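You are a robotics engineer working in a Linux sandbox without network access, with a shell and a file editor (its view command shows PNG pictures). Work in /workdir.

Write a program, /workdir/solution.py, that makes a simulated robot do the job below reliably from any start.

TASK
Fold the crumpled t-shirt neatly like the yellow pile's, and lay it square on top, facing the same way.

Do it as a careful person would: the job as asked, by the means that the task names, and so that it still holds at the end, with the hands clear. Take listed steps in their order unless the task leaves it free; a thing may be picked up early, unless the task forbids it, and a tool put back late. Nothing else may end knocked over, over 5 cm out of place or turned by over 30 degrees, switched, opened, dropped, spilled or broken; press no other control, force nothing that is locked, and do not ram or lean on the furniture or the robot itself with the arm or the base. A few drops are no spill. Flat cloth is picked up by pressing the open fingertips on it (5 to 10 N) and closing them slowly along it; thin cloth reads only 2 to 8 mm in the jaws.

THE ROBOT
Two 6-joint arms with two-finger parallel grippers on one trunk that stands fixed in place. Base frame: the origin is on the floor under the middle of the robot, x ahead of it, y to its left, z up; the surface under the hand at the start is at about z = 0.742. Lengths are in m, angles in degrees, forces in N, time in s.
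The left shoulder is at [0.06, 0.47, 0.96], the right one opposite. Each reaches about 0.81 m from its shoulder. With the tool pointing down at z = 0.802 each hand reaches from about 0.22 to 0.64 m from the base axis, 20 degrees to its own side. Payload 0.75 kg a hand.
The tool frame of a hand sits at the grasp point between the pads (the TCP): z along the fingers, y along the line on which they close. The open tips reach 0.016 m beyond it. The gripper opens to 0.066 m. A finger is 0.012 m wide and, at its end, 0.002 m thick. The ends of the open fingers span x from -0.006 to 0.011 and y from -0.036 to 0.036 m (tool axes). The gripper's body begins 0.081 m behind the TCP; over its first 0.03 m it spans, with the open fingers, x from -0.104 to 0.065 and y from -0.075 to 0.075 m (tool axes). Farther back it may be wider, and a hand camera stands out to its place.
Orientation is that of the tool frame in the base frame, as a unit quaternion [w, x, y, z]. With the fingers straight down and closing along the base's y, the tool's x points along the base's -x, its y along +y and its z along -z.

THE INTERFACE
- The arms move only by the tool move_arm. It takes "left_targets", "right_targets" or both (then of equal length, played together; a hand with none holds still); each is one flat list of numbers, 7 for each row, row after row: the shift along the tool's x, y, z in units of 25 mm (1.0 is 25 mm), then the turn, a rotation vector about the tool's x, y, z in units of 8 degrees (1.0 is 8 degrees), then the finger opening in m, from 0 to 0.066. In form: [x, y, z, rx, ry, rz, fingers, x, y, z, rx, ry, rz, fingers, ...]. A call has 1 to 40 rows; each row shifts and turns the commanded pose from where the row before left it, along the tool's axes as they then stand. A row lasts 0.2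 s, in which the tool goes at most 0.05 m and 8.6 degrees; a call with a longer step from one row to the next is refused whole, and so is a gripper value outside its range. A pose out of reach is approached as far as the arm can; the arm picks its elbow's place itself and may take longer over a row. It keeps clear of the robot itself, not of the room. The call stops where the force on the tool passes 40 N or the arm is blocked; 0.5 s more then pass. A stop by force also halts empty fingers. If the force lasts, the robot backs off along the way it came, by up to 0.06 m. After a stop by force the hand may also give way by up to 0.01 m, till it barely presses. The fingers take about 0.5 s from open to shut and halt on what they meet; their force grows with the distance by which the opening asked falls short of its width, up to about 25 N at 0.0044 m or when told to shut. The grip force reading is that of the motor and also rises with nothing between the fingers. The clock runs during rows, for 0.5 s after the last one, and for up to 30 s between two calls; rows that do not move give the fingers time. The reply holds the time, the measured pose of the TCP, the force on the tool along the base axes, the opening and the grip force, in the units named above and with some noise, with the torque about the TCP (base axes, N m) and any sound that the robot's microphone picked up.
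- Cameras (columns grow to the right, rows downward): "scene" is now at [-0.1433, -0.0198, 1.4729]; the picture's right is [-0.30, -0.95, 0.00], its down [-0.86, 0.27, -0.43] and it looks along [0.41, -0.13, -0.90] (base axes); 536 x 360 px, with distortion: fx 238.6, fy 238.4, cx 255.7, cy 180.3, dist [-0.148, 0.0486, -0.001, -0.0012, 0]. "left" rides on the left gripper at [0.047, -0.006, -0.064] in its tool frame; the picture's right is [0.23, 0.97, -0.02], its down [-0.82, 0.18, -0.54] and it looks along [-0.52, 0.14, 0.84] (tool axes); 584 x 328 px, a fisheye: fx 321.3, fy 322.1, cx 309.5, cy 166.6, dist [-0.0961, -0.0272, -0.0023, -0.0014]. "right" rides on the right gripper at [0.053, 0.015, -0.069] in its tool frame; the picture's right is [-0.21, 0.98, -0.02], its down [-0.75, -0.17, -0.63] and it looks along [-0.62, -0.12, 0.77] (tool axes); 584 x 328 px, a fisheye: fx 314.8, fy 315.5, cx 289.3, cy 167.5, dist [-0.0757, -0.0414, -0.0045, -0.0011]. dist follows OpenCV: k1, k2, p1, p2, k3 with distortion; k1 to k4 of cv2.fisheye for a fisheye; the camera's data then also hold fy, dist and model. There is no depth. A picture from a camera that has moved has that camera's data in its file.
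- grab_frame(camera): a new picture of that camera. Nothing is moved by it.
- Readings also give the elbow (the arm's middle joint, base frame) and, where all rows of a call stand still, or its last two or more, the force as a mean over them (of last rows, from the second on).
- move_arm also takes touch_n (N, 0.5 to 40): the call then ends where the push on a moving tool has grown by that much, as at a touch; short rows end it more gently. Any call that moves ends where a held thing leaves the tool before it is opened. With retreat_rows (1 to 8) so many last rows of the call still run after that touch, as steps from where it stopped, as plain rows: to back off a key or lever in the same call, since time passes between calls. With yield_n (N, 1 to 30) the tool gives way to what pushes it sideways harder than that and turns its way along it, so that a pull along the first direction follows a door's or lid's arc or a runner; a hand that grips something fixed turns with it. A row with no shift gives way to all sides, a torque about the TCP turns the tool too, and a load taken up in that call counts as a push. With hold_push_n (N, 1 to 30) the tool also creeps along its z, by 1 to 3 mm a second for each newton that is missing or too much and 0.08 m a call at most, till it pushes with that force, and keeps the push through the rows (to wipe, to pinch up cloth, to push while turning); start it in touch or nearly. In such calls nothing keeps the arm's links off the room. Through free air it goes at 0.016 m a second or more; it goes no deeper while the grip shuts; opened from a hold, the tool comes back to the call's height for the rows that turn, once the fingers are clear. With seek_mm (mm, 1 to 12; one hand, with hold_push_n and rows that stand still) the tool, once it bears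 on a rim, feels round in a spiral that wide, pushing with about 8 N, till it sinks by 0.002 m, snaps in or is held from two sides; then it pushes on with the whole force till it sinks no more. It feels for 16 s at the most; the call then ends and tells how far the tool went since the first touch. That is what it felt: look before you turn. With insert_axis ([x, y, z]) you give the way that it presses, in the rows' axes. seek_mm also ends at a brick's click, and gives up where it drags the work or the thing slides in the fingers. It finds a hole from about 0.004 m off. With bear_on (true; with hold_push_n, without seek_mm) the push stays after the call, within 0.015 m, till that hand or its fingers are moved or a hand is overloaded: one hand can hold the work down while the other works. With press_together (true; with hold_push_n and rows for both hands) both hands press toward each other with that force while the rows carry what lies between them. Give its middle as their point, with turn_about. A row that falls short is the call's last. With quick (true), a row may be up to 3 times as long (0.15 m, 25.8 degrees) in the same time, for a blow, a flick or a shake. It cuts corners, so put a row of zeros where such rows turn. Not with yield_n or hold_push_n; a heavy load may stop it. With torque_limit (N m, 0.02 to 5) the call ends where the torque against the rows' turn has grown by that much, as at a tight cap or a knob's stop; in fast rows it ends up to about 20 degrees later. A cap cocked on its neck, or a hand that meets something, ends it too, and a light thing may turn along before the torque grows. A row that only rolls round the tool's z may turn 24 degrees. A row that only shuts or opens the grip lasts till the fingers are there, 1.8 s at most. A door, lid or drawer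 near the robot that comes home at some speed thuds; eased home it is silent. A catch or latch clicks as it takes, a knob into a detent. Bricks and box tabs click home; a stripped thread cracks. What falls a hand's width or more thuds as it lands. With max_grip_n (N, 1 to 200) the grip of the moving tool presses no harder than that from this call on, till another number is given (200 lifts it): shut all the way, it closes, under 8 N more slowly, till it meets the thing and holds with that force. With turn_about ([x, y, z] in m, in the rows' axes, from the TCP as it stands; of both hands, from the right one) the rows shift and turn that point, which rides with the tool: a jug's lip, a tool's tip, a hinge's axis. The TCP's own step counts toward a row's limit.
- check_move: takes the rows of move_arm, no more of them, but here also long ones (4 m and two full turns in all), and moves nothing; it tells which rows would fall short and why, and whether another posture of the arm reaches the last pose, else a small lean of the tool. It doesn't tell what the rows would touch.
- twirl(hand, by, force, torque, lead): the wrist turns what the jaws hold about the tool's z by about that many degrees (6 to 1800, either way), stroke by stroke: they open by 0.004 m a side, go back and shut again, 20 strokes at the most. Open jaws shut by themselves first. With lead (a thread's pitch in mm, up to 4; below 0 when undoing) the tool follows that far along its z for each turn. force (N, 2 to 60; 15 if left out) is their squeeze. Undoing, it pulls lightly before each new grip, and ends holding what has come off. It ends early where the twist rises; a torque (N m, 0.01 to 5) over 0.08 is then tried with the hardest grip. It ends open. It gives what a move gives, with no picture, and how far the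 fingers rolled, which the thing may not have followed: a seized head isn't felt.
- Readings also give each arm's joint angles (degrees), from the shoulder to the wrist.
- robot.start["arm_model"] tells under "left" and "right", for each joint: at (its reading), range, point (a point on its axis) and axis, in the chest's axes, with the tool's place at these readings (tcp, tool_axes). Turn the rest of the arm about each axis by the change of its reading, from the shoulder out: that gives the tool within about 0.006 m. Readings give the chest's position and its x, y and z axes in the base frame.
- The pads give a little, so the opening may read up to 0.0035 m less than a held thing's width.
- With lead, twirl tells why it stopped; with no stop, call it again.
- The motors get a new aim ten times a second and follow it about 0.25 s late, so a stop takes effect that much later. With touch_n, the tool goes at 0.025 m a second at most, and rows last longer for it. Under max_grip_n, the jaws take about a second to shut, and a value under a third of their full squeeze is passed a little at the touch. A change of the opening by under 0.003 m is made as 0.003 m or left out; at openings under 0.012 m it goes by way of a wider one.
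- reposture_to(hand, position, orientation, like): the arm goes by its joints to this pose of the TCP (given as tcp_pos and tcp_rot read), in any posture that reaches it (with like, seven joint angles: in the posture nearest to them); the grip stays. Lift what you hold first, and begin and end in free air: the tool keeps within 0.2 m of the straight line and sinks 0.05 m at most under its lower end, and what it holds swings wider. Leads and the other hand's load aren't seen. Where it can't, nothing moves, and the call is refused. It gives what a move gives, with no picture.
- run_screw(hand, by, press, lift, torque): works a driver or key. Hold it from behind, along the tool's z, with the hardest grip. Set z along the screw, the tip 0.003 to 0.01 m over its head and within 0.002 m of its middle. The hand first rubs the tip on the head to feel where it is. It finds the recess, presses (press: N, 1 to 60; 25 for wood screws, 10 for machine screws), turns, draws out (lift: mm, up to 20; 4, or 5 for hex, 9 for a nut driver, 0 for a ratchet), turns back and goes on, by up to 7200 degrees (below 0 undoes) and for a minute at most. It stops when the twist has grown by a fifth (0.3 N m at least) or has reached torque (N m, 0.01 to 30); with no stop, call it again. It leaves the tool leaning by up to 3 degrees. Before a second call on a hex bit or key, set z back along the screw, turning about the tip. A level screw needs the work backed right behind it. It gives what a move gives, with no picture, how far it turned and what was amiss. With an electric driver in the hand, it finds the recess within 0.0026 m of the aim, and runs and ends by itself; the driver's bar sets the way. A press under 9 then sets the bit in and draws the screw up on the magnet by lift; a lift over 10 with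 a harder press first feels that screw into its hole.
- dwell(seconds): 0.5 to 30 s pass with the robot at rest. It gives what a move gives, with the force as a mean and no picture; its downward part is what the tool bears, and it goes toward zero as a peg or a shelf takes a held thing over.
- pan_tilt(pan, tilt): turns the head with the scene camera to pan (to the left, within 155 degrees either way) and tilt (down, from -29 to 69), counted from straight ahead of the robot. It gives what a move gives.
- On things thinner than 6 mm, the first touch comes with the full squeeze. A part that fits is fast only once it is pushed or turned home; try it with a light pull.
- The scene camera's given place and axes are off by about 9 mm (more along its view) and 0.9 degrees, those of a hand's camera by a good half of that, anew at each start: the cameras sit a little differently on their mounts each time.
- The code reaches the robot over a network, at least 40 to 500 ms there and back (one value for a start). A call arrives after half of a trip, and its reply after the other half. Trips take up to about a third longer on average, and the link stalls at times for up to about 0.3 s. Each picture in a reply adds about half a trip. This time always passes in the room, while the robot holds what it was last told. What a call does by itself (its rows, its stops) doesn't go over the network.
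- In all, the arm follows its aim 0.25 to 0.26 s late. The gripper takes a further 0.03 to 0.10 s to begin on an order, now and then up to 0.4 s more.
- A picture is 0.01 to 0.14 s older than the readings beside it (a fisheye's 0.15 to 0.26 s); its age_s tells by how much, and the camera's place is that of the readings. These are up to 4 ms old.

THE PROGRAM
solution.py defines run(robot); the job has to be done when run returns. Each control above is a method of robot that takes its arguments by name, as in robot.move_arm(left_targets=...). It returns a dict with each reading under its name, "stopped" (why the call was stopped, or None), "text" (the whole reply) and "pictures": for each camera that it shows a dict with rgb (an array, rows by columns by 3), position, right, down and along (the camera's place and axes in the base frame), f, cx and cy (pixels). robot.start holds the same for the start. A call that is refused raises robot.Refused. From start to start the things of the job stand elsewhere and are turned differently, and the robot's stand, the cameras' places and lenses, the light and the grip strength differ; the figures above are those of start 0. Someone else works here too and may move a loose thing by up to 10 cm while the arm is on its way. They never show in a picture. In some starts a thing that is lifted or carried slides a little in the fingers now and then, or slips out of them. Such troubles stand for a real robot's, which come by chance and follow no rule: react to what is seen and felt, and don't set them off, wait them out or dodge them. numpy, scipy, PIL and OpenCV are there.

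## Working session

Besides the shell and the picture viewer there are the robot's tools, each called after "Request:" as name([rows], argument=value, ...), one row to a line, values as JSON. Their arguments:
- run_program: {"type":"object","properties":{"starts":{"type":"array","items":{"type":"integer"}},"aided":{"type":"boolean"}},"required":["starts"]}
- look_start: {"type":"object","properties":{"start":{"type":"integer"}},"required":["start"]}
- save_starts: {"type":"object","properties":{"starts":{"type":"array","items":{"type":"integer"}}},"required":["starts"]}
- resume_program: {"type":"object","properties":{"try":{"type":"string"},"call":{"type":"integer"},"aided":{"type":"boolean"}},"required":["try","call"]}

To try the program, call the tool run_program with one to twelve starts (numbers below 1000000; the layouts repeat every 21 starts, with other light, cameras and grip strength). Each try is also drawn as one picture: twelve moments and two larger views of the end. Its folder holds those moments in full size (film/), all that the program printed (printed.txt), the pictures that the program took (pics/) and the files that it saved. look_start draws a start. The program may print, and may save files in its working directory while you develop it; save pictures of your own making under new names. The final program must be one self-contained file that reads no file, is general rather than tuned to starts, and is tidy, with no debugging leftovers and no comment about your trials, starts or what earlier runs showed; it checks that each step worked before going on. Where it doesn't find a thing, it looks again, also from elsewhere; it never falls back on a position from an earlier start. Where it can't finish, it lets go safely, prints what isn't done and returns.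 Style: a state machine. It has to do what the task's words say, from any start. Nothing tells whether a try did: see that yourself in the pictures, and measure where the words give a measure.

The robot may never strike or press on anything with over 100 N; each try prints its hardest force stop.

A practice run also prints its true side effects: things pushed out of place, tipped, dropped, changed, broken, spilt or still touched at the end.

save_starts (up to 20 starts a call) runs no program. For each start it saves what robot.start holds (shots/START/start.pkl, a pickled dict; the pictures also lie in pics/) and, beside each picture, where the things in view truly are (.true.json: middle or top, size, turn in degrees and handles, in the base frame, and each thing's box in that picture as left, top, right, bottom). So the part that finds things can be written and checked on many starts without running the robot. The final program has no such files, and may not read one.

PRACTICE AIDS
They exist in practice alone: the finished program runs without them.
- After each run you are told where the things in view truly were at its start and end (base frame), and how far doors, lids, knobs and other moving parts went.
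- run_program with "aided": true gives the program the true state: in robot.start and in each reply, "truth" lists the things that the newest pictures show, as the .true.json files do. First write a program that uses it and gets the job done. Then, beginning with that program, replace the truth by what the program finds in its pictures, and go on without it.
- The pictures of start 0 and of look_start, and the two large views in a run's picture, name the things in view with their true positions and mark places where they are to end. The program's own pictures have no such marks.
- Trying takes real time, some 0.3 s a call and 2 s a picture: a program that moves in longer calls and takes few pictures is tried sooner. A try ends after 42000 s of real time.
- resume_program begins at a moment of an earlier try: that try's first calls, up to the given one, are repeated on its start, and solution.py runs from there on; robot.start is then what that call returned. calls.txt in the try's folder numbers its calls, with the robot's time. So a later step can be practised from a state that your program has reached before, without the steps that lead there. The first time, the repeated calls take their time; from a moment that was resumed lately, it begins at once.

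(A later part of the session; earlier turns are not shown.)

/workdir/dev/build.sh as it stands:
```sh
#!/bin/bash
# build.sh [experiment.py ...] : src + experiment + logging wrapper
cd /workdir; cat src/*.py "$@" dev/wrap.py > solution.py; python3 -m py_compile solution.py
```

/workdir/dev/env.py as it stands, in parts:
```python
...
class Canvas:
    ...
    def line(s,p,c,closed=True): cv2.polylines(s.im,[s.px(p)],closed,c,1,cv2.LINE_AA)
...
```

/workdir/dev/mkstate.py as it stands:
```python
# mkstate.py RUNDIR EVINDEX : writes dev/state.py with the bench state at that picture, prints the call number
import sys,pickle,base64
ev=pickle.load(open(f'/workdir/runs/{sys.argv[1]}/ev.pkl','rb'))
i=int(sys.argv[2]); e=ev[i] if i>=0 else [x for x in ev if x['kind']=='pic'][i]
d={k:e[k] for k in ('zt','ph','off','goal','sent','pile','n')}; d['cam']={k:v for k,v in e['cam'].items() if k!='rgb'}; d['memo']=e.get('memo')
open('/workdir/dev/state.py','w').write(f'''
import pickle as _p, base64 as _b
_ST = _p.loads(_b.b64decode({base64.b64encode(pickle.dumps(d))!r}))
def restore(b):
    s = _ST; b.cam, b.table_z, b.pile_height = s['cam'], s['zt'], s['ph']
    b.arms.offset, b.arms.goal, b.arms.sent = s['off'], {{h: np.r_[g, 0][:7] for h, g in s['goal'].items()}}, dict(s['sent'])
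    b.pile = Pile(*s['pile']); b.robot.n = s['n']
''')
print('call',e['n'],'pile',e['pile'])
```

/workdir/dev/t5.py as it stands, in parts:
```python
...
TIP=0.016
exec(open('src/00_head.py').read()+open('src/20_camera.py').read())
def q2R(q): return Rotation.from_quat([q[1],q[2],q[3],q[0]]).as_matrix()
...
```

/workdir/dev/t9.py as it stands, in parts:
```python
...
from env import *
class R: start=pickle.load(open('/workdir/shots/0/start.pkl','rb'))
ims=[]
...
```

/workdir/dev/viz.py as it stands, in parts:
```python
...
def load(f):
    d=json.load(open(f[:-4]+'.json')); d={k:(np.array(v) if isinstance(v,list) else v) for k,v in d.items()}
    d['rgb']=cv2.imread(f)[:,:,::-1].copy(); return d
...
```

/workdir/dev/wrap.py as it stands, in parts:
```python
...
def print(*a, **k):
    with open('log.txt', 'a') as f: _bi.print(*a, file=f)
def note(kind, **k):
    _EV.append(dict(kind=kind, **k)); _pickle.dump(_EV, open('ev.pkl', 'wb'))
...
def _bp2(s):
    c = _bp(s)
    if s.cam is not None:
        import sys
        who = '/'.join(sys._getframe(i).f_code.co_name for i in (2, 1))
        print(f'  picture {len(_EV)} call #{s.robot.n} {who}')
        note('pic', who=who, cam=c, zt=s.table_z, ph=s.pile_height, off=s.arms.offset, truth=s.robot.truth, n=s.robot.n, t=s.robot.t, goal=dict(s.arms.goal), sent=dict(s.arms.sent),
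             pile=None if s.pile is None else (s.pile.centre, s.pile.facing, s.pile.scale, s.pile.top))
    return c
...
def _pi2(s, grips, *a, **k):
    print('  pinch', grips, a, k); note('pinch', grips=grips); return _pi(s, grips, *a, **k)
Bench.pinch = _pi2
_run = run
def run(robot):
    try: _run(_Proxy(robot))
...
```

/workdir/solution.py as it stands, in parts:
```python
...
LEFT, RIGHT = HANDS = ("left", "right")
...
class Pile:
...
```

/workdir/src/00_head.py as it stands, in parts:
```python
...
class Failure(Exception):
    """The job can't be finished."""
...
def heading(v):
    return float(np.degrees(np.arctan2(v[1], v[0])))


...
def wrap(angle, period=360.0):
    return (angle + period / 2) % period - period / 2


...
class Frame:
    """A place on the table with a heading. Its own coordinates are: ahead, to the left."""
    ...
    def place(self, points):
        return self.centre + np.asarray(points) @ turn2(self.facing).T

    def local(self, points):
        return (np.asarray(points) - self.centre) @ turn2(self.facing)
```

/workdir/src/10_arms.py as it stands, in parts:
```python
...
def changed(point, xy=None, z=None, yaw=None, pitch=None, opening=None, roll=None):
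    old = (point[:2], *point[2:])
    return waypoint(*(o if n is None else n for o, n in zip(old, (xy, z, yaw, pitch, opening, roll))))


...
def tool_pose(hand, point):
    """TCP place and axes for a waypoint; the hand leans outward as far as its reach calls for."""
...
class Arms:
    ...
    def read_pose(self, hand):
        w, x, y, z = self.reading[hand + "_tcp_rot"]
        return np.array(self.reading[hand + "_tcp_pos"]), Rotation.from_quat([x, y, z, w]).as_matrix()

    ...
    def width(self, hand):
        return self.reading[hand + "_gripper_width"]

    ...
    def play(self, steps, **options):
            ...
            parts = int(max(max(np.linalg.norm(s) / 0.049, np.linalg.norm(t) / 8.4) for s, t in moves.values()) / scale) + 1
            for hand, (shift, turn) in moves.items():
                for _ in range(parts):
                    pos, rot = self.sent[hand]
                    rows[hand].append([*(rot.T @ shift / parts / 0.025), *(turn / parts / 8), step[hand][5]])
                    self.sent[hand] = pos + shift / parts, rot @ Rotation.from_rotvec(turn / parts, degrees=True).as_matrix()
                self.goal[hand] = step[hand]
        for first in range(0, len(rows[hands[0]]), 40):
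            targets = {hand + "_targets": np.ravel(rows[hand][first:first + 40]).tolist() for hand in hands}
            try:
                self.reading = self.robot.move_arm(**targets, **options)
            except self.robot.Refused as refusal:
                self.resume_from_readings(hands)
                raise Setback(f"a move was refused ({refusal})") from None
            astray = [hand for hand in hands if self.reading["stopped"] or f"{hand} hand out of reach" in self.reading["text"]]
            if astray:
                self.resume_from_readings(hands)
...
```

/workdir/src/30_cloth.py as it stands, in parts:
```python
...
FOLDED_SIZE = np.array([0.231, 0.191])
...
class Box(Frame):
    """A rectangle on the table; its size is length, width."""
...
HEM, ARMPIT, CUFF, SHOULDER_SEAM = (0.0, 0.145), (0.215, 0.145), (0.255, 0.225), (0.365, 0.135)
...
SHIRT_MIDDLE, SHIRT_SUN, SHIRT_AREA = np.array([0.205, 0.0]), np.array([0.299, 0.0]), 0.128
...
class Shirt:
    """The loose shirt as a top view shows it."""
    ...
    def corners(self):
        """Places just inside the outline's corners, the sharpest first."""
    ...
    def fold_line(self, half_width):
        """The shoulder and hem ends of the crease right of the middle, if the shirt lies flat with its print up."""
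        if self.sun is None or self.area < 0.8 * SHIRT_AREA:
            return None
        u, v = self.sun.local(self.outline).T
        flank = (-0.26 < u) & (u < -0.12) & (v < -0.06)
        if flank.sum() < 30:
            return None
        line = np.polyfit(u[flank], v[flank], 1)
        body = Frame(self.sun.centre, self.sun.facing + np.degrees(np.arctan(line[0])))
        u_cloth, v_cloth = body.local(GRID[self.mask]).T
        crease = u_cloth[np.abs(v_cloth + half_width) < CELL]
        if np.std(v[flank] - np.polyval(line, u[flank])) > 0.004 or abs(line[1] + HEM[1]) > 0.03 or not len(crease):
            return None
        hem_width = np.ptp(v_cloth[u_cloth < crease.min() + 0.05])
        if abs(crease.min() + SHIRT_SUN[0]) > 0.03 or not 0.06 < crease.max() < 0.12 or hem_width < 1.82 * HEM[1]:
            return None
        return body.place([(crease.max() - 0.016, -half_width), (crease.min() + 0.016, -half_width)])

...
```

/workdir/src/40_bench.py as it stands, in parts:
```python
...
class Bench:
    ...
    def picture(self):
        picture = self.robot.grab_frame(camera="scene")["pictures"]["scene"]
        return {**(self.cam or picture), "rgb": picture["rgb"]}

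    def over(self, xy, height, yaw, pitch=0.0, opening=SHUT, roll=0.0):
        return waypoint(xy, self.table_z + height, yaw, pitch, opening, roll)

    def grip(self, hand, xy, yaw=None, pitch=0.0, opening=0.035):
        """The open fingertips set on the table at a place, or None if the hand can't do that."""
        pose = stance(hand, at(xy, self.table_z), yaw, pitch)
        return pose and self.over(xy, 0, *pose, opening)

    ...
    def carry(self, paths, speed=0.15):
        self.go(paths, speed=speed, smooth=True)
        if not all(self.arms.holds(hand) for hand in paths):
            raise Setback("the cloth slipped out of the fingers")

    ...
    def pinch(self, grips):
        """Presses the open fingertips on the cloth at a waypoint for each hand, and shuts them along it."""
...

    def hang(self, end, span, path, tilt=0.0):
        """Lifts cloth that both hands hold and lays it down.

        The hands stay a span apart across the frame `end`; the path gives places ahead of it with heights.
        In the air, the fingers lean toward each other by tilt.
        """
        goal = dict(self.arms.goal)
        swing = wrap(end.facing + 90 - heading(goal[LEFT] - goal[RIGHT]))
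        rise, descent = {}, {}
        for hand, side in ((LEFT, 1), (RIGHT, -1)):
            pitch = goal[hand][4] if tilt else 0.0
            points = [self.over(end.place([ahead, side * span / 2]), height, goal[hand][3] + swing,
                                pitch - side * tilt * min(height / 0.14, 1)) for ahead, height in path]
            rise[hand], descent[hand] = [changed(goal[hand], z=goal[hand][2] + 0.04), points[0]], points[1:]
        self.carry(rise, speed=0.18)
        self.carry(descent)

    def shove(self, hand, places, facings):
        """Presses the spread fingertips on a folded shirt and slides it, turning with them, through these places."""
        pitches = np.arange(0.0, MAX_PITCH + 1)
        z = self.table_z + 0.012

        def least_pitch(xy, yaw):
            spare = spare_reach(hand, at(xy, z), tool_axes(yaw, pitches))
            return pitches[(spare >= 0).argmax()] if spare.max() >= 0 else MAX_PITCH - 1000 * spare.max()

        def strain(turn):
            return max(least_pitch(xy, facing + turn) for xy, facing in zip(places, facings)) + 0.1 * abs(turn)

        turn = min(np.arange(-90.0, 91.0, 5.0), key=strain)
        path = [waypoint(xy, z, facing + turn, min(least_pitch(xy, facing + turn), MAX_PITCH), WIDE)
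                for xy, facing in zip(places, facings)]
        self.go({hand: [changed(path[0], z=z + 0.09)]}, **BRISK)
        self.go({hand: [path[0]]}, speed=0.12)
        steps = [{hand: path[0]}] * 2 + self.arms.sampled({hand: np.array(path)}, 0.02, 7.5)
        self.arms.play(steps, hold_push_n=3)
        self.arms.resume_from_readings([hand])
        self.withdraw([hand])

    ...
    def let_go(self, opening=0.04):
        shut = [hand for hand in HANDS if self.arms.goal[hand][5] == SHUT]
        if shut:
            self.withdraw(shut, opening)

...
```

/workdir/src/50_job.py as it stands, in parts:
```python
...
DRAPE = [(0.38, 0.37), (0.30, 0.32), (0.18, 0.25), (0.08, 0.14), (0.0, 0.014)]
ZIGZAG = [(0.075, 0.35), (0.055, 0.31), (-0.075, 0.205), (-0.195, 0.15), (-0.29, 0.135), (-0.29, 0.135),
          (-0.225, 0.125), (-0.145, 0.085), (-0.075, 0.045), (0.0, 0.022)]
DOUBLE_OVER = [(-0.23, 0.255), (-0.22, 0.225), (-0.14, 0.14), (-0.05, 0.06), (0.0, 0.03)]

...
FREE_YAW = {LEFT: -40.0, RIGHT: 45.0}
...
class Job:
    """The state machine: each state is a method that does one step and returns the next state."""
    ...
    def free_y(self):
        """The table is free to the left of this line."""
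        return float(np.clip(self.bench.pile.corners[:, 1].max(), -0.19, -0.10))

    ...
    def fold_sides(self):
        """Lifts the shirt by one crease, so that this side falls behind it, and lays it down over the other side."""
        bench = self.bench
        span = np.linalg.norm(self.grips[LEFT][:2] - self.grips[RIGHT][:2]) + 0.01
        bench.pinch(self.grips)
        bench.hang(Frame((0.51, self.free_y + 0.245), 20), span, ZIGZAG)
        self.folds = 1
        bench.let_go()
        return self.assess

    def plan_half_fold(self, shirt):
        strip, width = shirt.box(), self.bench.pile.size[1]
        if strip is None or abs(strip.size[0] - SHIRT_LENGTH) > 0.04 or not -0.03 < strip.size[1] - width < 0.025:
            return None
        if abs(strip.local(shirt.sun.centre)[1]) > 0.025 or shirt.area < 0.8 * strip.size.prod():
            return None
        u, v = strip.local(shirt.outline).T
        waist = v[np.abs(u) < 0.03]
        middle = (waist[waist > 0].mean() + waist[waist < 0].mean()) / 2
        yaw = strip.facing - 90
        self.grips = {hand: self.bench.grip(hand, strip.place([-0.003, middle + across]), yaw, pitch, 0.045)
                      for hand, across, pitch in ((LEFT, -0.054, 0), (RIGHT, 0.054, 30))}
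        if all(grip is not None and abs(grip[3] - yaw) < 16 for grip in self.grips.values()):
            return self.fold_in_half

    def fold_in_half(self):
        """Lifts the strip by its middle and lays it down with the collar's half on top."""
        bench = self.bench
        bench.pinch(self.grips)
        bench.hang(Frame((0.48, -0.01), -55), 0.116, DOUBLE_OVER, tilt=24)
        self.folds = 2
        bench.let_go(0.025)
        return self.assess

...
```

View /workdir/m1.png

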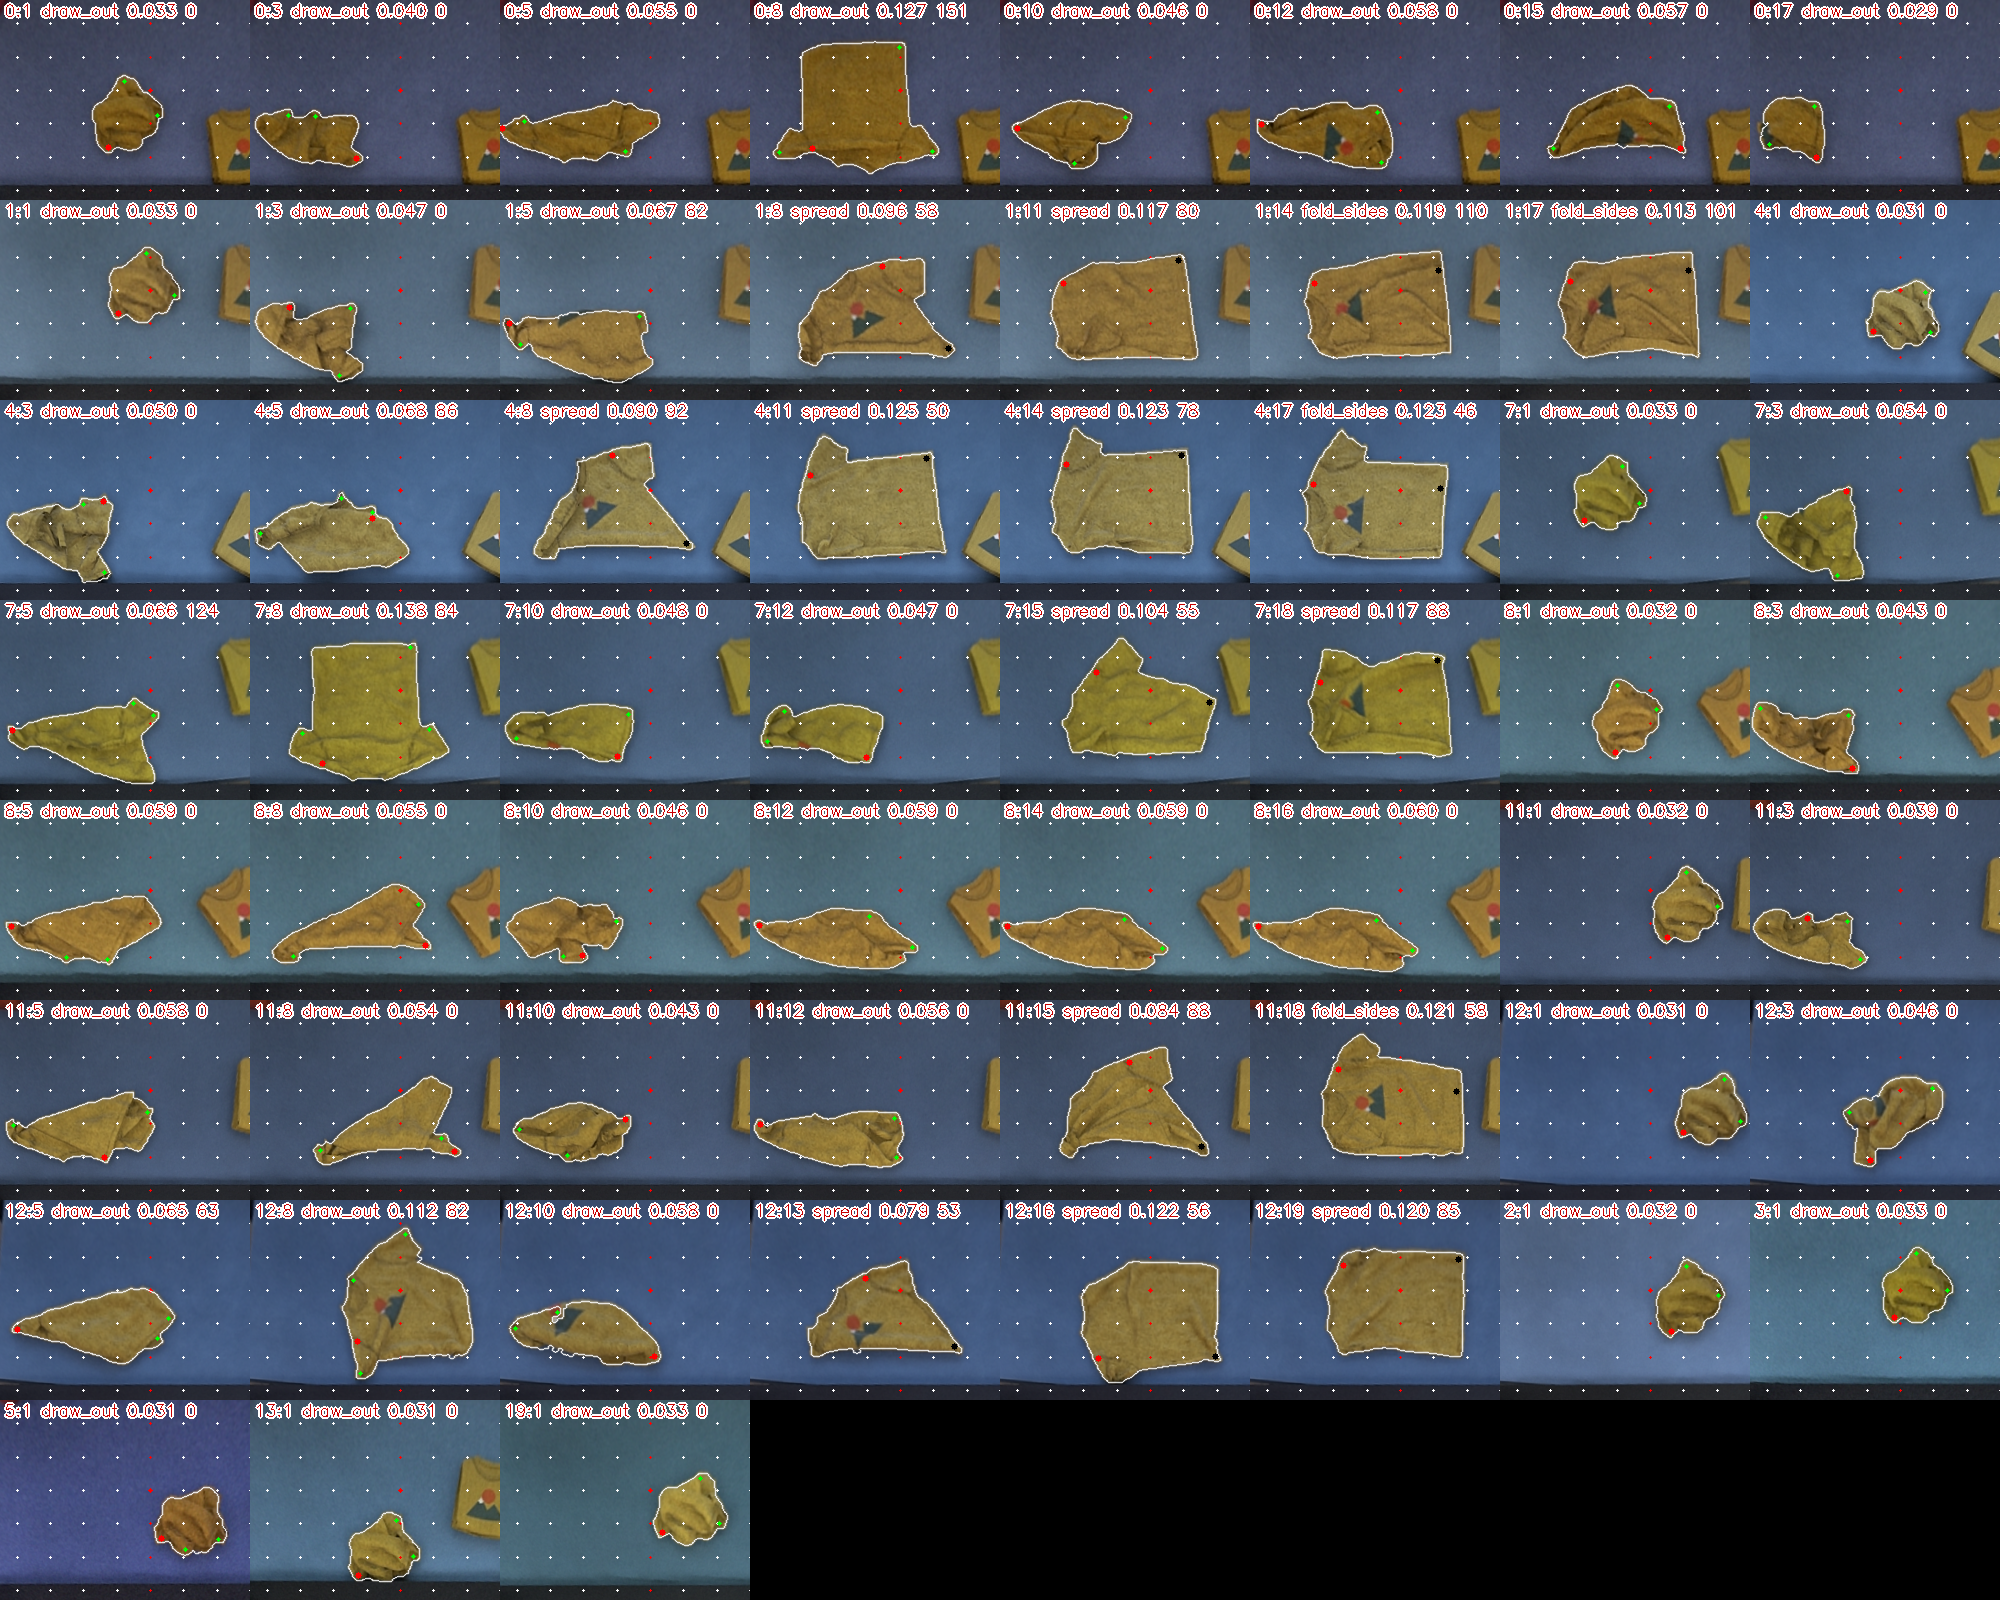

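```bash
cd /workdir && cat > dev/ed.py <<'E'
def sub(path, old, new):
    path='/workdir/'+path; s=open(path).read(); assert s.count(old)==1, (path, old, s.count(old)); open(path,'w').write(s.replace(old,new))
def cut(path, start, stop, new):
    path='/workdir/'+path; s=open(path).read(); assert s.count(start)==1,(start,s.count(start)); i=s.index(start); j=s.index(stop,i+1) if stop else len(s); open(path,'w').write(s[:i]+new+s[j:])
H,A,K,C,B,J=('src/00_head.py','src/10_arms.py','src/20_camera.py','src/30_cloth.py','src/40_bench.py','src/50_job.py')
E
python3 - <<'E'
import sys; sys.path.insert(0,'/workdir/dev')
from ed import *
sub(C,'''        if abs(crease.min() + SHIRT_SUN[0]) > 0.03 or not 0.06 < crease.max() < 0.12 or hem_width < 1.82 * HEM[1]:
            return None
''','''        sleeve_out = v_cloth[u_cloth > -0.12].min() < line[1] - 0.04
        if abs(crease.min() + SHIRT_SUN[0]) > 0.03 or not 0.06 < crease.max() < 0.12 or hem_width < 1.86 * HEM[1] or not sleeve_out:
            return None
''')
W='dev/wrap.py'
sub(W,"pile=None if s.pile is None else (s.pile.centre, s.pile.facing, s.pile.scale, s.pile.top))",
 "pile=None if s.pile is None else (s.pile.centre, s.pile.facing, s.pile.size), memo=_memo())")
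sub(W,"_run = run\n",'''_JOB = []
def _memo():
    if not _JOB: return None
    return {k: (('Box', v.centre, v.facing, v.size) if isinstance(v, Box) else v.copy() if hasattr(v, 'copy') else v) for k, v in _JOB[0].__dict__.items() if k not in ('bench', 'grips')}
def _logged(name):
    f = getattr(Job, name)
    def g(s):
        _JOB[:] = [s]; print('STATE', name, 'call', s.bench.robot.n, 'wall', round(_time.time() - s.bench.robot.w0))
        if name in globals().get('LIMITS', {}) and s.visits[name] > LIMITS[name]: raise Failure('dev limit ' + name)
        return f(s)
    g.__name__ = name; setattr(Job, name, g)
import inspect as _in
for _n, _f in list(vars(Job).items()):
    if _in.isfunction(_f) and _f.__code__.co_argcount == 1 and _n != 'run': _logged(_n)
_bx = Shirt.box
def _bx2(s):
    b = _bx(s)
    if b: print('BOX', b.centre, round(b.facing, 1), b.size, 'sun', b.local(s.sun.centre), 'fill', round(s.area / b.size.prod(), 3))
    return b
Shirt.box = _bx2
_run = run
''')
sub(W,"print('  pinch', grips, a, k); note('pinch', grips=grips)","print('  pinch', grips, a, k); note('pinch', grips={h: (g[:2], *g[2:]) for h, g in grips.items()})")
sub('dev/mkstate.py',"    b.pile = Pile(*s['pile']); b.robot.n = s['n']\n",'''    b.pile = Box(*s['pile'][:2], s['pile'][2] * (FOLDED_SIZE if len(s['pile']) > 3 else 1)); b.robot.n = s['n']
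def survey(self):
    restore(self.bench); self.surveyed = True
    for k, v in (_ST['memo'] or {{}}).items(): setattr(self, k, Box(*v[1:]) if isinstance(v, tuple) and v[:1] == ('Box',) else v)
    return getattr(self, globals().get('FIRST', 'assess'))
Job.survey = survey
''')
E
cat > dev/x1.py <<'E'
LIMITS = dict(draw_out=4, spread=5, fold_sides=2, fold_in_half=2, recover=4)
_pu = Job.plan_unfolding
def _pu2(self, shirt):
    if int(self.bench.robot.start['pictures']['scene']['f'] * 10 + 0.5) in (2386, 2841, 2930, 2910, 3333, 2766) and not self.visits['open_heap']:
        c = sorted(shirt.corners()[:3], key=lambda p: p[0])[:2]; c = sorted(c, key=lambda p: -p[1])
        self.grips = {h: self.bench.grip(h, p, FREE_YAW[h]) for h, p in zip(HANDS, c)}
        if all(g is not None for g in self.grips.values()) and np.linalg.norm(c[0] - c[1]) > 0.15: return self.open_heap
    return _pu(self, shirt)
Job.plan_unfolding = _pu2
def open_heap(self):
    self.bench.pinch(self.grips)
    self.bench.hang(Frame((0.355, 0.16), -20), 0.41, [(0.95 * a, 0.92 * h) for a, h in DRAPE])
    self.bench.let_go()
    return self.assess
Job.open_heap = open_heap
E
cat > dev/mock.py <<'E'
# mock.py RUN:ev ... : runs solution.py's Job on a kinematic stand-in that shows these pictures in turn
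import sys,pickle,os,numpy as np
from scipy.spatial.transform import Rotation
os.makedirs('/tmp/mock',exist_ok=True)
pics=[pickle.load(open(f'/workdir/runs/{a.split(":")[0].replace("_","_start")}/ev.pkl','rb'))[int(a.split(':')[1])] for a in sys.argv[1:]]
G={}; exec(compile(open('/workdir/solution.py').read(),'/workdir/solution.py','exec'),G); os.chdir('/tmp/mock')
if os.path.exists('log.txt'): os.remove('log.txt')
class R:
    class Refused(Exception): pass
    start=pickle.load(open('/workdir/shots/0/start.pkl','rb'))
    def __init__(s): s.r={k:v for k,v in s.start.items() if k!='pictures'}; s.r.update(stopped=None,text=''); s.i=0
    def move_arm(s,**k):
        for h in ('left','right'):
            if h+'_targets' not in k: continue
            w,x,y,z=s.r[h+'_tcp_rot']; rot=Rotation.from_quat([x,y,z,w]); p=np.array(s.r[h+'_tcp_pos']); rows=np.reshape(k[h+'_targets'],(-1,7))
            for row in rows:
                q=3 if k.get('quick') else 1
                assert np.linalg.norm(row[:3])*0.025<=0.05*q and np.linalg.norm(row[3:6])*8<=8.6*q and 0<=row[6]<=0.066
                p=p+rot.apply(row[:3]*0.025); rot=rot*Rotation.from_rotvec(row[3:6]*8,degrees=True)
            x,y,z,w=rot.as_quat(); s.r.update({h+'_tcp_pos':p,h+'_tcp_rot':[w,x,y,z],h+'_gripper_width':max(row[6],0.004)})
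        s.r['t']=round(s.r['t']+0.2*len(rows)+0.6,1); return dict(s.r)
    def grab_frame(s,camera):
        s.i+=1; return dict(s.r,pictures={'scene':pics[s.i-1]['cam']})
    def pan_tilt(s,**k): return dict(s.r)
e=pics[0]
def survey(self):
    b=self.bench; b.cam,b.table_z,b.pile_height=e['cam'],e['zt'],e['ph']; self.surveyed=True; return self.assess
G['Job'].survey=survey
G['run'](R()); print(open('log.txt').read())
E
dev/build.sh dev/x1.py && sed -i 's/(2386, 2841/(1, 2841/' solution.py && python3 dev/mock.py 007_4:1 007_4:5 007_4:8 007_4:14 007_4:17 017_4:1 025_4:1 028_4:3 028_4:3 028_4:3 028_4:3 028_4:8 | sed 's/err.*//' | cut -c1-200
```

```text
STATE assess call 0 wall 0
  #1 t=2.0 w=0 rows=7 {'quick': True} ['']
       l goal [0.27 0.52 1.04 0.   0.  ] 
       r goal [ 0.27 -0.6   1.06  0.    0.  ] 
  picture 0 call #2 look/_bp2
STATE draw_out call 2 wall 0
  pinch {'left': array([  0.376,   0.081,   0.738, -50.928,   0.   ,   0.035,   0.   ])} () {}
  #3 t=4.0 w=0 rows=7 {'quick': True} ['']
       l goal [  0.376   0.081   0.838 -50.928   0.   ] 
  #4 t=5.0 w=0 rows=2  ['']
       l goal [  0.376   0.081   0.768 -50.928   0.   ] 
  #5 t=6.0 w=0 rows=2  ['']
       l goal [  0.374   0.083   0.741 -50.928   0.   ] 
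  #6 t=7.8 w=0 rows=6 {'hold_push_n': 6} ['']
       l goal [  0.374   0.083   0.741 -50.928   0.   ] 
  #7 t=11.6 w=0 rows=16  ['']
       l goal [  0.44   -0.11    1.258 -55.      0.   ] 
  #8 t=16.0 w=0 rows=19  ['']
       l goal [  0.44    0.38    0.778 -55.      0.   ] 
STATE stretch call 8 wall 0
  picture 2 call #9 look/_bp2
  pinch {'right': array([ 0.316, -0.007,  0.738, 45.   ,  0.   ,  0.035,  0.   ])} () {}
  #10 t=18.2 w=1 rows=8 {'quick': True} ['']
       r goal [ 0.316 -0.007  0.838 45.     0.   ] 
  #11 t=19.2 w=1 rows=2  ['']
       r goal [ 0.316 -0.007  0.768 45.     0.   ] 
  #12 t=20.2 w=1 rows=2  ['']
       r goal [ 0.315 -0.01   0.741 45.     0.   ] 
  #13 t=22.0 w=1 rows=6 {'hold_push_n': 6} ['']
       r goal [ 0.315 -0.01   0.741 45.     0.   ] 
  #14 t=25.8 w=1 rows=16  ['']
       l goal [  0.764   0.228   1.078 -57.22    0.   ] 
       r goal [ 0.625 -0.155  1.078 42.78   0.   ] 
  #15 t=30.0 w=1 rows=18  ['']
       l goal [  0.425   0.351   0.75  -57.22    0.   ] 
       r goal [ 0.285 -0.031  0.75  42.78   0.   ] 
  #16 t=31.2 w=1 rows=3  ['']
       l goal [  0.425   0.351   0.82  -57.22    0.   ] 
       r goal [ 0.285 -0.031  0.82  42.78   0.   ] 
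STATE assess call 16 wall 1
  #17 t=33.6 w=1 rows=9 {'quick': True} ['']
       l goal [0.27 0.52 1.04 0.   0.  ] 
       r goal [ 0.27 -0.6   1.06  0.    0.  ] 
  picture 4 call #18 look/_bp2
STATE spread call 18 wall 2
  pinch {'left': array([  0.605,   0.115,   0.738, -59.802,  24.   ,   0.035,   0.   ]), 'right': array([ 0.341, -0.108,  0.738, -4.802,  0.   ,  0.035,  0.   ])} () {}
  #19 t=35.6 w=2 rows=7 {'quick': True} ['']
       l goal [  0.605   0.115   0.838 -59.802  24.   ] 
       r goal [ 0.341 -0.108  0.838 -4.802  0.   ] 
  #20 t=36.6 w=2 rows=2  ['']
       l goal [  0.605   0.115   0.768 -59.802  24.   ] 
       r goal [ 0.341 -0.108  0.768 -4.802  0.   ] 
  #21 t=37.6 w=2 rows=2  ['']
       l goal [  0.602   0.117   0.741 -59.802  24.   ] 
       r goal [ 0.339 -0.111  0.741 -4.802  0.   ] 
  #22 t=39.4 w=2 rows=6 {'hold_push_n': 6} ['']
       l goal [  0.602   0.117   0.741 -59.802  24.   ] 
       r goal [ 0.339 -0.111  0.741 -4.802  0.   ] 
  #23 t=43.4 w=2 rows=17  ['']
       l goal [  0.7     0.238   1.108 -10.575   0.   ] 
       r goal [ 0.7   -0.097  1.108 44.425  0.   ] 
  #24 t=47.8 w=2 rows=19  ['']
       l goal [  0.32    0.238   0.752 -10.575   0.   ] 
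       r goal [ 0.32  -0.097  0.752 44.425  0.   ] 
  #25 t=49.0 w=2 rows=3  ['']
       l goal [  0.32    0.238   0.822 -10.575   0.   ] 
       r goal [ 0.32  -0.097  0.822 44.425  0.   ] 
STATE assess call 25 wall 2
  #26 t=51.2 w=2 rows=8 {'quick': True} ['']
       l goal [0.27 0.52 1.04 0.   0.  ] 
       r goal [ 0.27 -0.6   1.06  0.    0.  ] 
  picture 6 call #27 look/_bp2
STATE spread call 27 wall 3
  pinch {'left': array([  0.578,   0.253,   0.738, -35.456,   0.   ,   0.035,   0.   ]), 'right': array([ 0.605, -0.094,  0.738, 49.544, 26.   ,  0.035,  0.   ])} () {}
  #28 t=53.6 w=3 rows=9 {'quick': True} ['']
       l goal [  0.578   0.253   0.838 -35.456   0.   ] 
       r goal [ 0.605 -0.094  0.838 49.544 26.   ] 
  #29 t=54.6 w=3 rows=2  ['']
       l goal [  0.578   0.253   0.768 -35.456   0.   ] 
       r goal [ 0.605 -0.094  0.768 49.544 26.   ] 
  #30 t=55.6 w=3 rows=2  ['']
       l goal [  0.575   0.254   0.741 -35.456   0.   ] 
       r goal [ 0.603 -0.096  0.741 49.544 26.   ] 
  #31 t=57.4 w=3 rows=6 {'hold_push_n': 6} ['']
       l goal [  0.575   0.254   0.741 -35.456   0.   ] 
       r goal [ 0.603 -0.096  0.741 49.544 26.   ] 
  #32 t=60.2 w=3 rows=11  ['']
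       l goal [  0.7     0.238   1.108 -40.011   0.   ] 
       r goal [ 0.7   -0.097  1.108 44.989  0.   ] 
  #33 t=64.6 w=3 rows=19  ['']
       l goal [  0.32    0.238   0.752 -40.011   0.   ] 
       r goal [ 0.32  -0.097  0.752 44.989  0.   ] 
  #34 t=65.8 w=3 rows=3  ['']
       l goal [  0.32    0.238   0.822 -40.011   0.   ] 
       r goal [ 0.32  -0.097  0.822 44.989  0.   ] 
STATE assess call 34 wall 3
  #35 t=68.0 w=3 rows=8 {'quick': True} ['']
       l goal [0.27 0.52 1.04 0.   0.  ] 
       r goal [ 0.27 -0.6   1.06  0.    0.  ] 
  picture 8 call #36 look/_bp2
STATE fold_sides call 36 wall 3
  pinch {'left': array([  0.519,   0.261,   0.738, -91.831,   0.   ,   0.035,   0.   ]), 'right': array([ 0.507, -0.119,  0.738, 88.169,  0.   ,  0.035,  0.   ])} () {}
  #37 t=70.2 w=3 rows=8 {'quick': True} ['']
       l goal [  0.519   0.261   0.838 -91.831   0.   ] 
       r goal [ 0.507 -0.119  0.838 88.169  0.   ] 
  #38 t=71.2 w=3 rows=2  ['']
       l goal [  0.519   0.261   0.768 -91.831   0.   ] 
       r goal [ 0.507 -0.119  0.768 88.169  0.   ] 
  #39 t=72.2 w=3 rows=2  ['']
       l goal [  0.516   0.263   0.741 -91.831   0.   ] 
       r goal [ 0.505 -0.121  0.741 88.169  0.   ] 
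  #40 t=74.0 w=3 rows=6 {'hold_push_n': 6} ['']
       l goal [  0.516   0.263   0.741 -91.831   0.   ] 
       r goal [ 0.505 -0.121  0.741 88.169  0.   ] 
  #41 t=76.8 w=3 rows=11  ['']
       l goal [  0.514   0.285   1.088 -70.07    0.   ] 
       r goal [  0.647  -0.082   1.088 109.93    0.   ] 
  #42 t=82.6 w=3 rows=26  ['']
       l goal [  0.443   0.259   0.76  -70.07    0.   ] 
       r goal [  0.577  -0.108   0.76  109.93    0.   ] 
  #43 t=83.8 w=3 rows=3  ['']
       l goal [  0.443   0.259   0.83  -70.07    0.   ] 
       r goal [  0.564  -0.117   0.828 109.93    0.   ] 
STATE assess call 43 wall 3
  #44 t=86.2 w=3 rows=9 {'quick': True} ['']
       l goal [0.27 0.52 1.04 0.   0.  ] 
       r goal [ 0.27 -0.6   1.06  0.    0.  ] 
  picture 10 call #45 look/_bp2
BOX [0.443 0.042] 124.5 [0.429 0.178] sun [0.099 0.015] fill 0.929
STATE fold_in_half call 45 wall 4
  pinch {'left': array([ 0.482,  0.066,  0.738, 24.537,  6.   ,  0.045,  0.   ]), 'right': array([ 0.394,  0.004,  0.738, 34.537, 30.   ,  0.045,  0.   ])} () {}
  #46 t=88.6 w=4 rows=9 {'quick': True} ['']
       l goal [ 0.482  0.066  0.838 24.537  6.   ] 
       r goal [ 0.394  0.004  0.838 34.537 30.   ] 
  #47 t=89.6 w=4 rows=2  ['']
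       l goal [ 0.482  0.066  0.768 24.537  6.   ] 
       r goal [ 0.394  0.004  0.768 34.537 30.   ] 
  #48 t=90.6 w=4 rows=2  ['']
       l goal [ 0.48   0.068  0.741 24.537  6.   ] 
       r goal [ 0.392  0.002  0.741 34.537 30.   ] 
  #49 t=92.4 w=4 rows=6 {'hold_push_n': 6} ['']
       l goal [ 0.48   0.068  0.741 24.537  6.   ] 
       r goal [ 0.392  0.002  0.741 34.537 30.   ] 
  #50 t=94.8 w=4 rows=9  ['']
       l goal [  0.396   0.212   0.993  22.931 -18.   ] 
       r goal [ 0.301  0.145  0.993 32.931 54.   ] 
  #51 t=97.6 w=4 rows=11  ['']
       l goal [ 0.528  0.023  0.768 22.931  0.857] 
       r goal [ 0.432 -0.043  0.768 32.931 35.143] 
  #52 t=98.8 w=4 rows=3  ['']
       l goal [ 0.512  0.037  0.834 22.931  0.857] 
       r goal [ 0.399 -0.065  0.825 32.931 35.143] 
STATE assess call 52 wall 4
  #53 t=101.2 w=4 rows=9 {'quick': True} ['']
       l goal [0.27 0.52 1.04 0.   0.  ] 
       r goal [ 0.27 -0.6   1.06  0.    0.  ] 
  picture 12 call #54 look/_bp2
BOX [0.407 0.079] 138.9 [0.232 0.195] sun [-0.001  0.01 ] fill 0.91
STATE line_up call 54 wall 4
  #55 t=103.6 w=4 rows=9 {'quick': True} ['']
       r goal [ 0.448  0.043  0.84  93.917 26.   ] 
  #56 t=105.0 w=4 rows=4  ['']
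       r goal [ 0.448  0.043  0.75  93.917 26.   ] 
  #57 t=113.6 w=4 rows=40 {'hold_push_n': 3} ['']
       r goal [  0.537  -0.406   0.75  -73.766   0.   ] 
  #58 t=114.8 w=4 rows=3 {'hold_push_n': 3} ['']
       r goal [  0.537  -0.406   0.75  -73.766   0.   ] 
  #59 t=116.0 w=4 rows=3  ['']
       r goal [  0.537  -0.406   0.82  -73.766   0.   ] 
STATE assess call 59 wall 4
  #60 t=117.8 w=4 rows=6 {'quick': True} ['']
       r goal [ 0.27 -0.6   1.06  0.    0.  ] 
  picture 13 call #61 look/_bp2
STATE line_up call 61 wall 4
  #62 t=119.6 w=4 rows=6 {'quick': True} ['']
       r goal [  0.544  -0.4     0.84  -25.979   0.   ] 
  #63 t=121.0 w=4 rows=4  ['']
       r goal [  0.544  -0.4     0.75  -25.979   0.   ] 
  #64 t=122.2 w=4 rows=3 {'hold_push_n': 3} ['']
       r goal [  0.538  -0.405   0.75  -28.574   0.   ] 
  #65 t=123.4 w=4 rows=3  ['']
       r goal [  0.538  -0.405   0.82  -28.574   0.   ] 
STATE assess call 65 wall 4
  #66 t=125.2 w=4 rows=6 {'quick': True} ['']
       r goal [ 0.27 -0.6   1.06  0.    0.  ] 
  picture 14 call #67 look/_bp2
STATE line_up call 67 wall 5
  #68 t=127.0 w=5 rows=6 {'quick': True} ['']
       r goal [  0.544  -0.4     0.84  -25.979   0.   ] 
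  #69 t=128.4 w=5 rows=4  ['']
       r goal [  0.544  -0.4     0.75  -25.979   0.   ] 
  #70 t=129.6 w=5 rows=3 {'hold_push_n': 3} ['']
       r goal [  0.538  -0.405   0.75  -28.574   0.   ] 
  #71 t=130.8 w=5 rows=3  ['']
       r goal [  0.538  -0.405   0.82  -28.574   0.   ] 
STATE assess call 71 wall 5
  #72 t=132.6 w=5 rows=6 {'quick': True} ['']
       r goal [ 0.27 -0.6   1.06  0.    0.  ] 
  picture 15 call #73 look/_bp2
STATE line_up call 73 wall 5
  #74 t=134.4 w=5 rows=6 {'quick': True} ['']
       r goal [  0.544  -0.4     0.84  -25.979   0.   ] 
  #75 t=135.8 w=5 rows=4  ['']
       r goal [  0.544  -0.4     0.75  -25.979   0.   ] 
  #76 t=137.0 w=5 rows=3 {'hold_push_n': 3} ['']
       r goal [  0.538  -0.405   0.75  -28.574   0.   ] 
  #77 t=138.2 w=5 rows=3  ['']
       r goal [  0.538  -0.405   0.82  -28.574   0.   ] 
STATE assess call 77 wall 5
  #78 t=140.0 w=5 rows=6 {'quick': True} ['']
       r goal [ 0.27 -0.6   1.06  0.    0.  ] 
  picture 16 call #79 look/_bp2
STATE stack call 79 wall 5
  pinch {'right': array([ 0.505, -0.381,  0.738, 61.426,  0.   ,  0.066,  0.   ])} () {}
  #80 t=141.6 w=5 rows=5 {'quick': True} ['']
       r goal [ 0.505 -0.381  0.838 61.426  0.   ] 
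  #81 t=142.6 w=5 rows=2  ['']
       r goal [ 0.505 -0.381  0.768 61.426  0.   ] 
  #82 t=143.6 w=5 rows=2  ['']
       r goal [ 0.502 -0.382  0.741 61.426  0.   ] 
  #83 t=145.4 w=5 rows=6 {'hold_push_n': 6} ['']
       r goal [ 0.502 -0.382  0.741 61.426  0.   ] 
  #84 t=149.6 w=5 rows=18  ['']
       r goal [ 0.288 -0.27   0.803 61.426  0.   ] 
  #85 t=150.8 w=5 rows=3  ['']
       r goal [ 0.272 -0.261  0.87  61.426  0.   ] 
STATE inspect call 85 wall 5
  #86 t=152.6 w=5 rows=6 {'quick': True} ['']
       r goal [ 0.27 -0.6   1.06  0.    0.  ] 
  picture 18 call #87 inspect/_bp2
RESULT [-0.004  0.017] 2.5007245887577483 [0.232 0.195]
```

```bash
cd /workdir && python3 - <<'E'
import sys; sys.path.insert(0,'/workdir/dev')
from ed import *
cut(B,'    def hang(','    def shove(','''    def lay(self, end, span, *legs, tilt=0.0):
        """Lifts cloth that both hands hold and lays it down.

        The hands stay a span apart across the frame `end`; each leg gives distances ahead of it with heights.
        In the air, the fingers lean toward each other by tilt.
        """
        grips = dict(self.arms.goal)
        swing = wrap(end.facing + 90 - heading(grips[LEFT] - grips[RIGHT]))

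        def point(hand, ahead, height):
            side = 1 if hand == LEFT else -1
            pitch = grips[hand][4] - side * tilt * min(height / 0.14, 1) if tilt else 0.0
            return self.over(end.place([ahead, side * span / 2]), height, grips[hand][3] + swing, pitch)

        self.carry({hand: [changed(grip, z=grip[2] + 0.04), point(hand, *legs[0][0])] for hand, grip in grips.items()}, speed=0.18)
        for leg in legs:
            self.carry({hand: [point(hand, *place) for place in leg] for hand in HANDS})

''')
s=open('/workdir/'+J).read().replace('bench.hang(','bench.lay(').replace('span, ZIGZAG)','span, *ZIGZAG)'); open('/workdir/'+J,'w').write(s)
cut(J,'ZIGZAG = ','DOUBLE_OVER = ','''ZIGZAG = ([(0.075, 0.35), (0.055, 0.31), (-0.075, 0.205), (-0.195, 0.15), (-0.29, 0.135)],
          [(-0.225, 0.125), (-0.145, 0.085), (-0.075, 0.045), (0.0, 0.022)])
''')
sub(J,'-0.19, -0.10))','-0.17, -0.10))')
cut(J,'        yaw = strip.facing - 90\n','    def fold_in_half','''        self.grips = {hand: self.bench.over(strip.place([-0.003, middle + across]), 0, strip.facing - 90, pitch, 0.045)
                      for hand, across, pitch in ((LEFT, -0.054, 0), (RIGHT, 0.054, 30))}
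        if all(abs(tool_pose(hand, grip)[1][2, 1]) < 0.25 for hand, grip in self.grips.items()):
            return self.fold_in_half

''')
sub('dev/x1.py','bench.hang(','bench.lay(')
E
dev/build.sh dev/x1.py && python3 dev/mock.py 007_4:1 007_4:8 007_4:14 007_4:17 017_4:1 025_4:1 028_4:3 028_4:3 028_4:3 028_4:3 028_4:8 | grep -A3 "STATE\|Error\|RESULT" | grep -v "^ \|--"
```

```text
STATE assess call 0 wall 0
STATE open_heap call 2 wall 0
STATE assess call 9 wall 0
STATE spread call 11 wall 2
STATE assess call 18 wall 2
STATE spread call 20 wall 3
STATE assess call 27 wall 3
STATE fold_sides call 29 wall 3
STATE assess call 37 wall 3
STATE fold_in_half call 39 wall 3
STATE assess call 46 wall 3
STATE line_up call 48 wall 4
STATE assess call 53 wall 4
STATE line_up call 55 wall 4
STATE assess call 59 wall 4
STATE line_up call 61 wall 4
STATE assess call 65 wall 4
STATE line_up call 67 wall 5
STATE assess call 71 wall 5
STATE stack call 73 wall 5
STATE inspect call 79 wall 5
RESULT [-0.004  0.017] 2.5007245887577483 [0.232 0.195]
```

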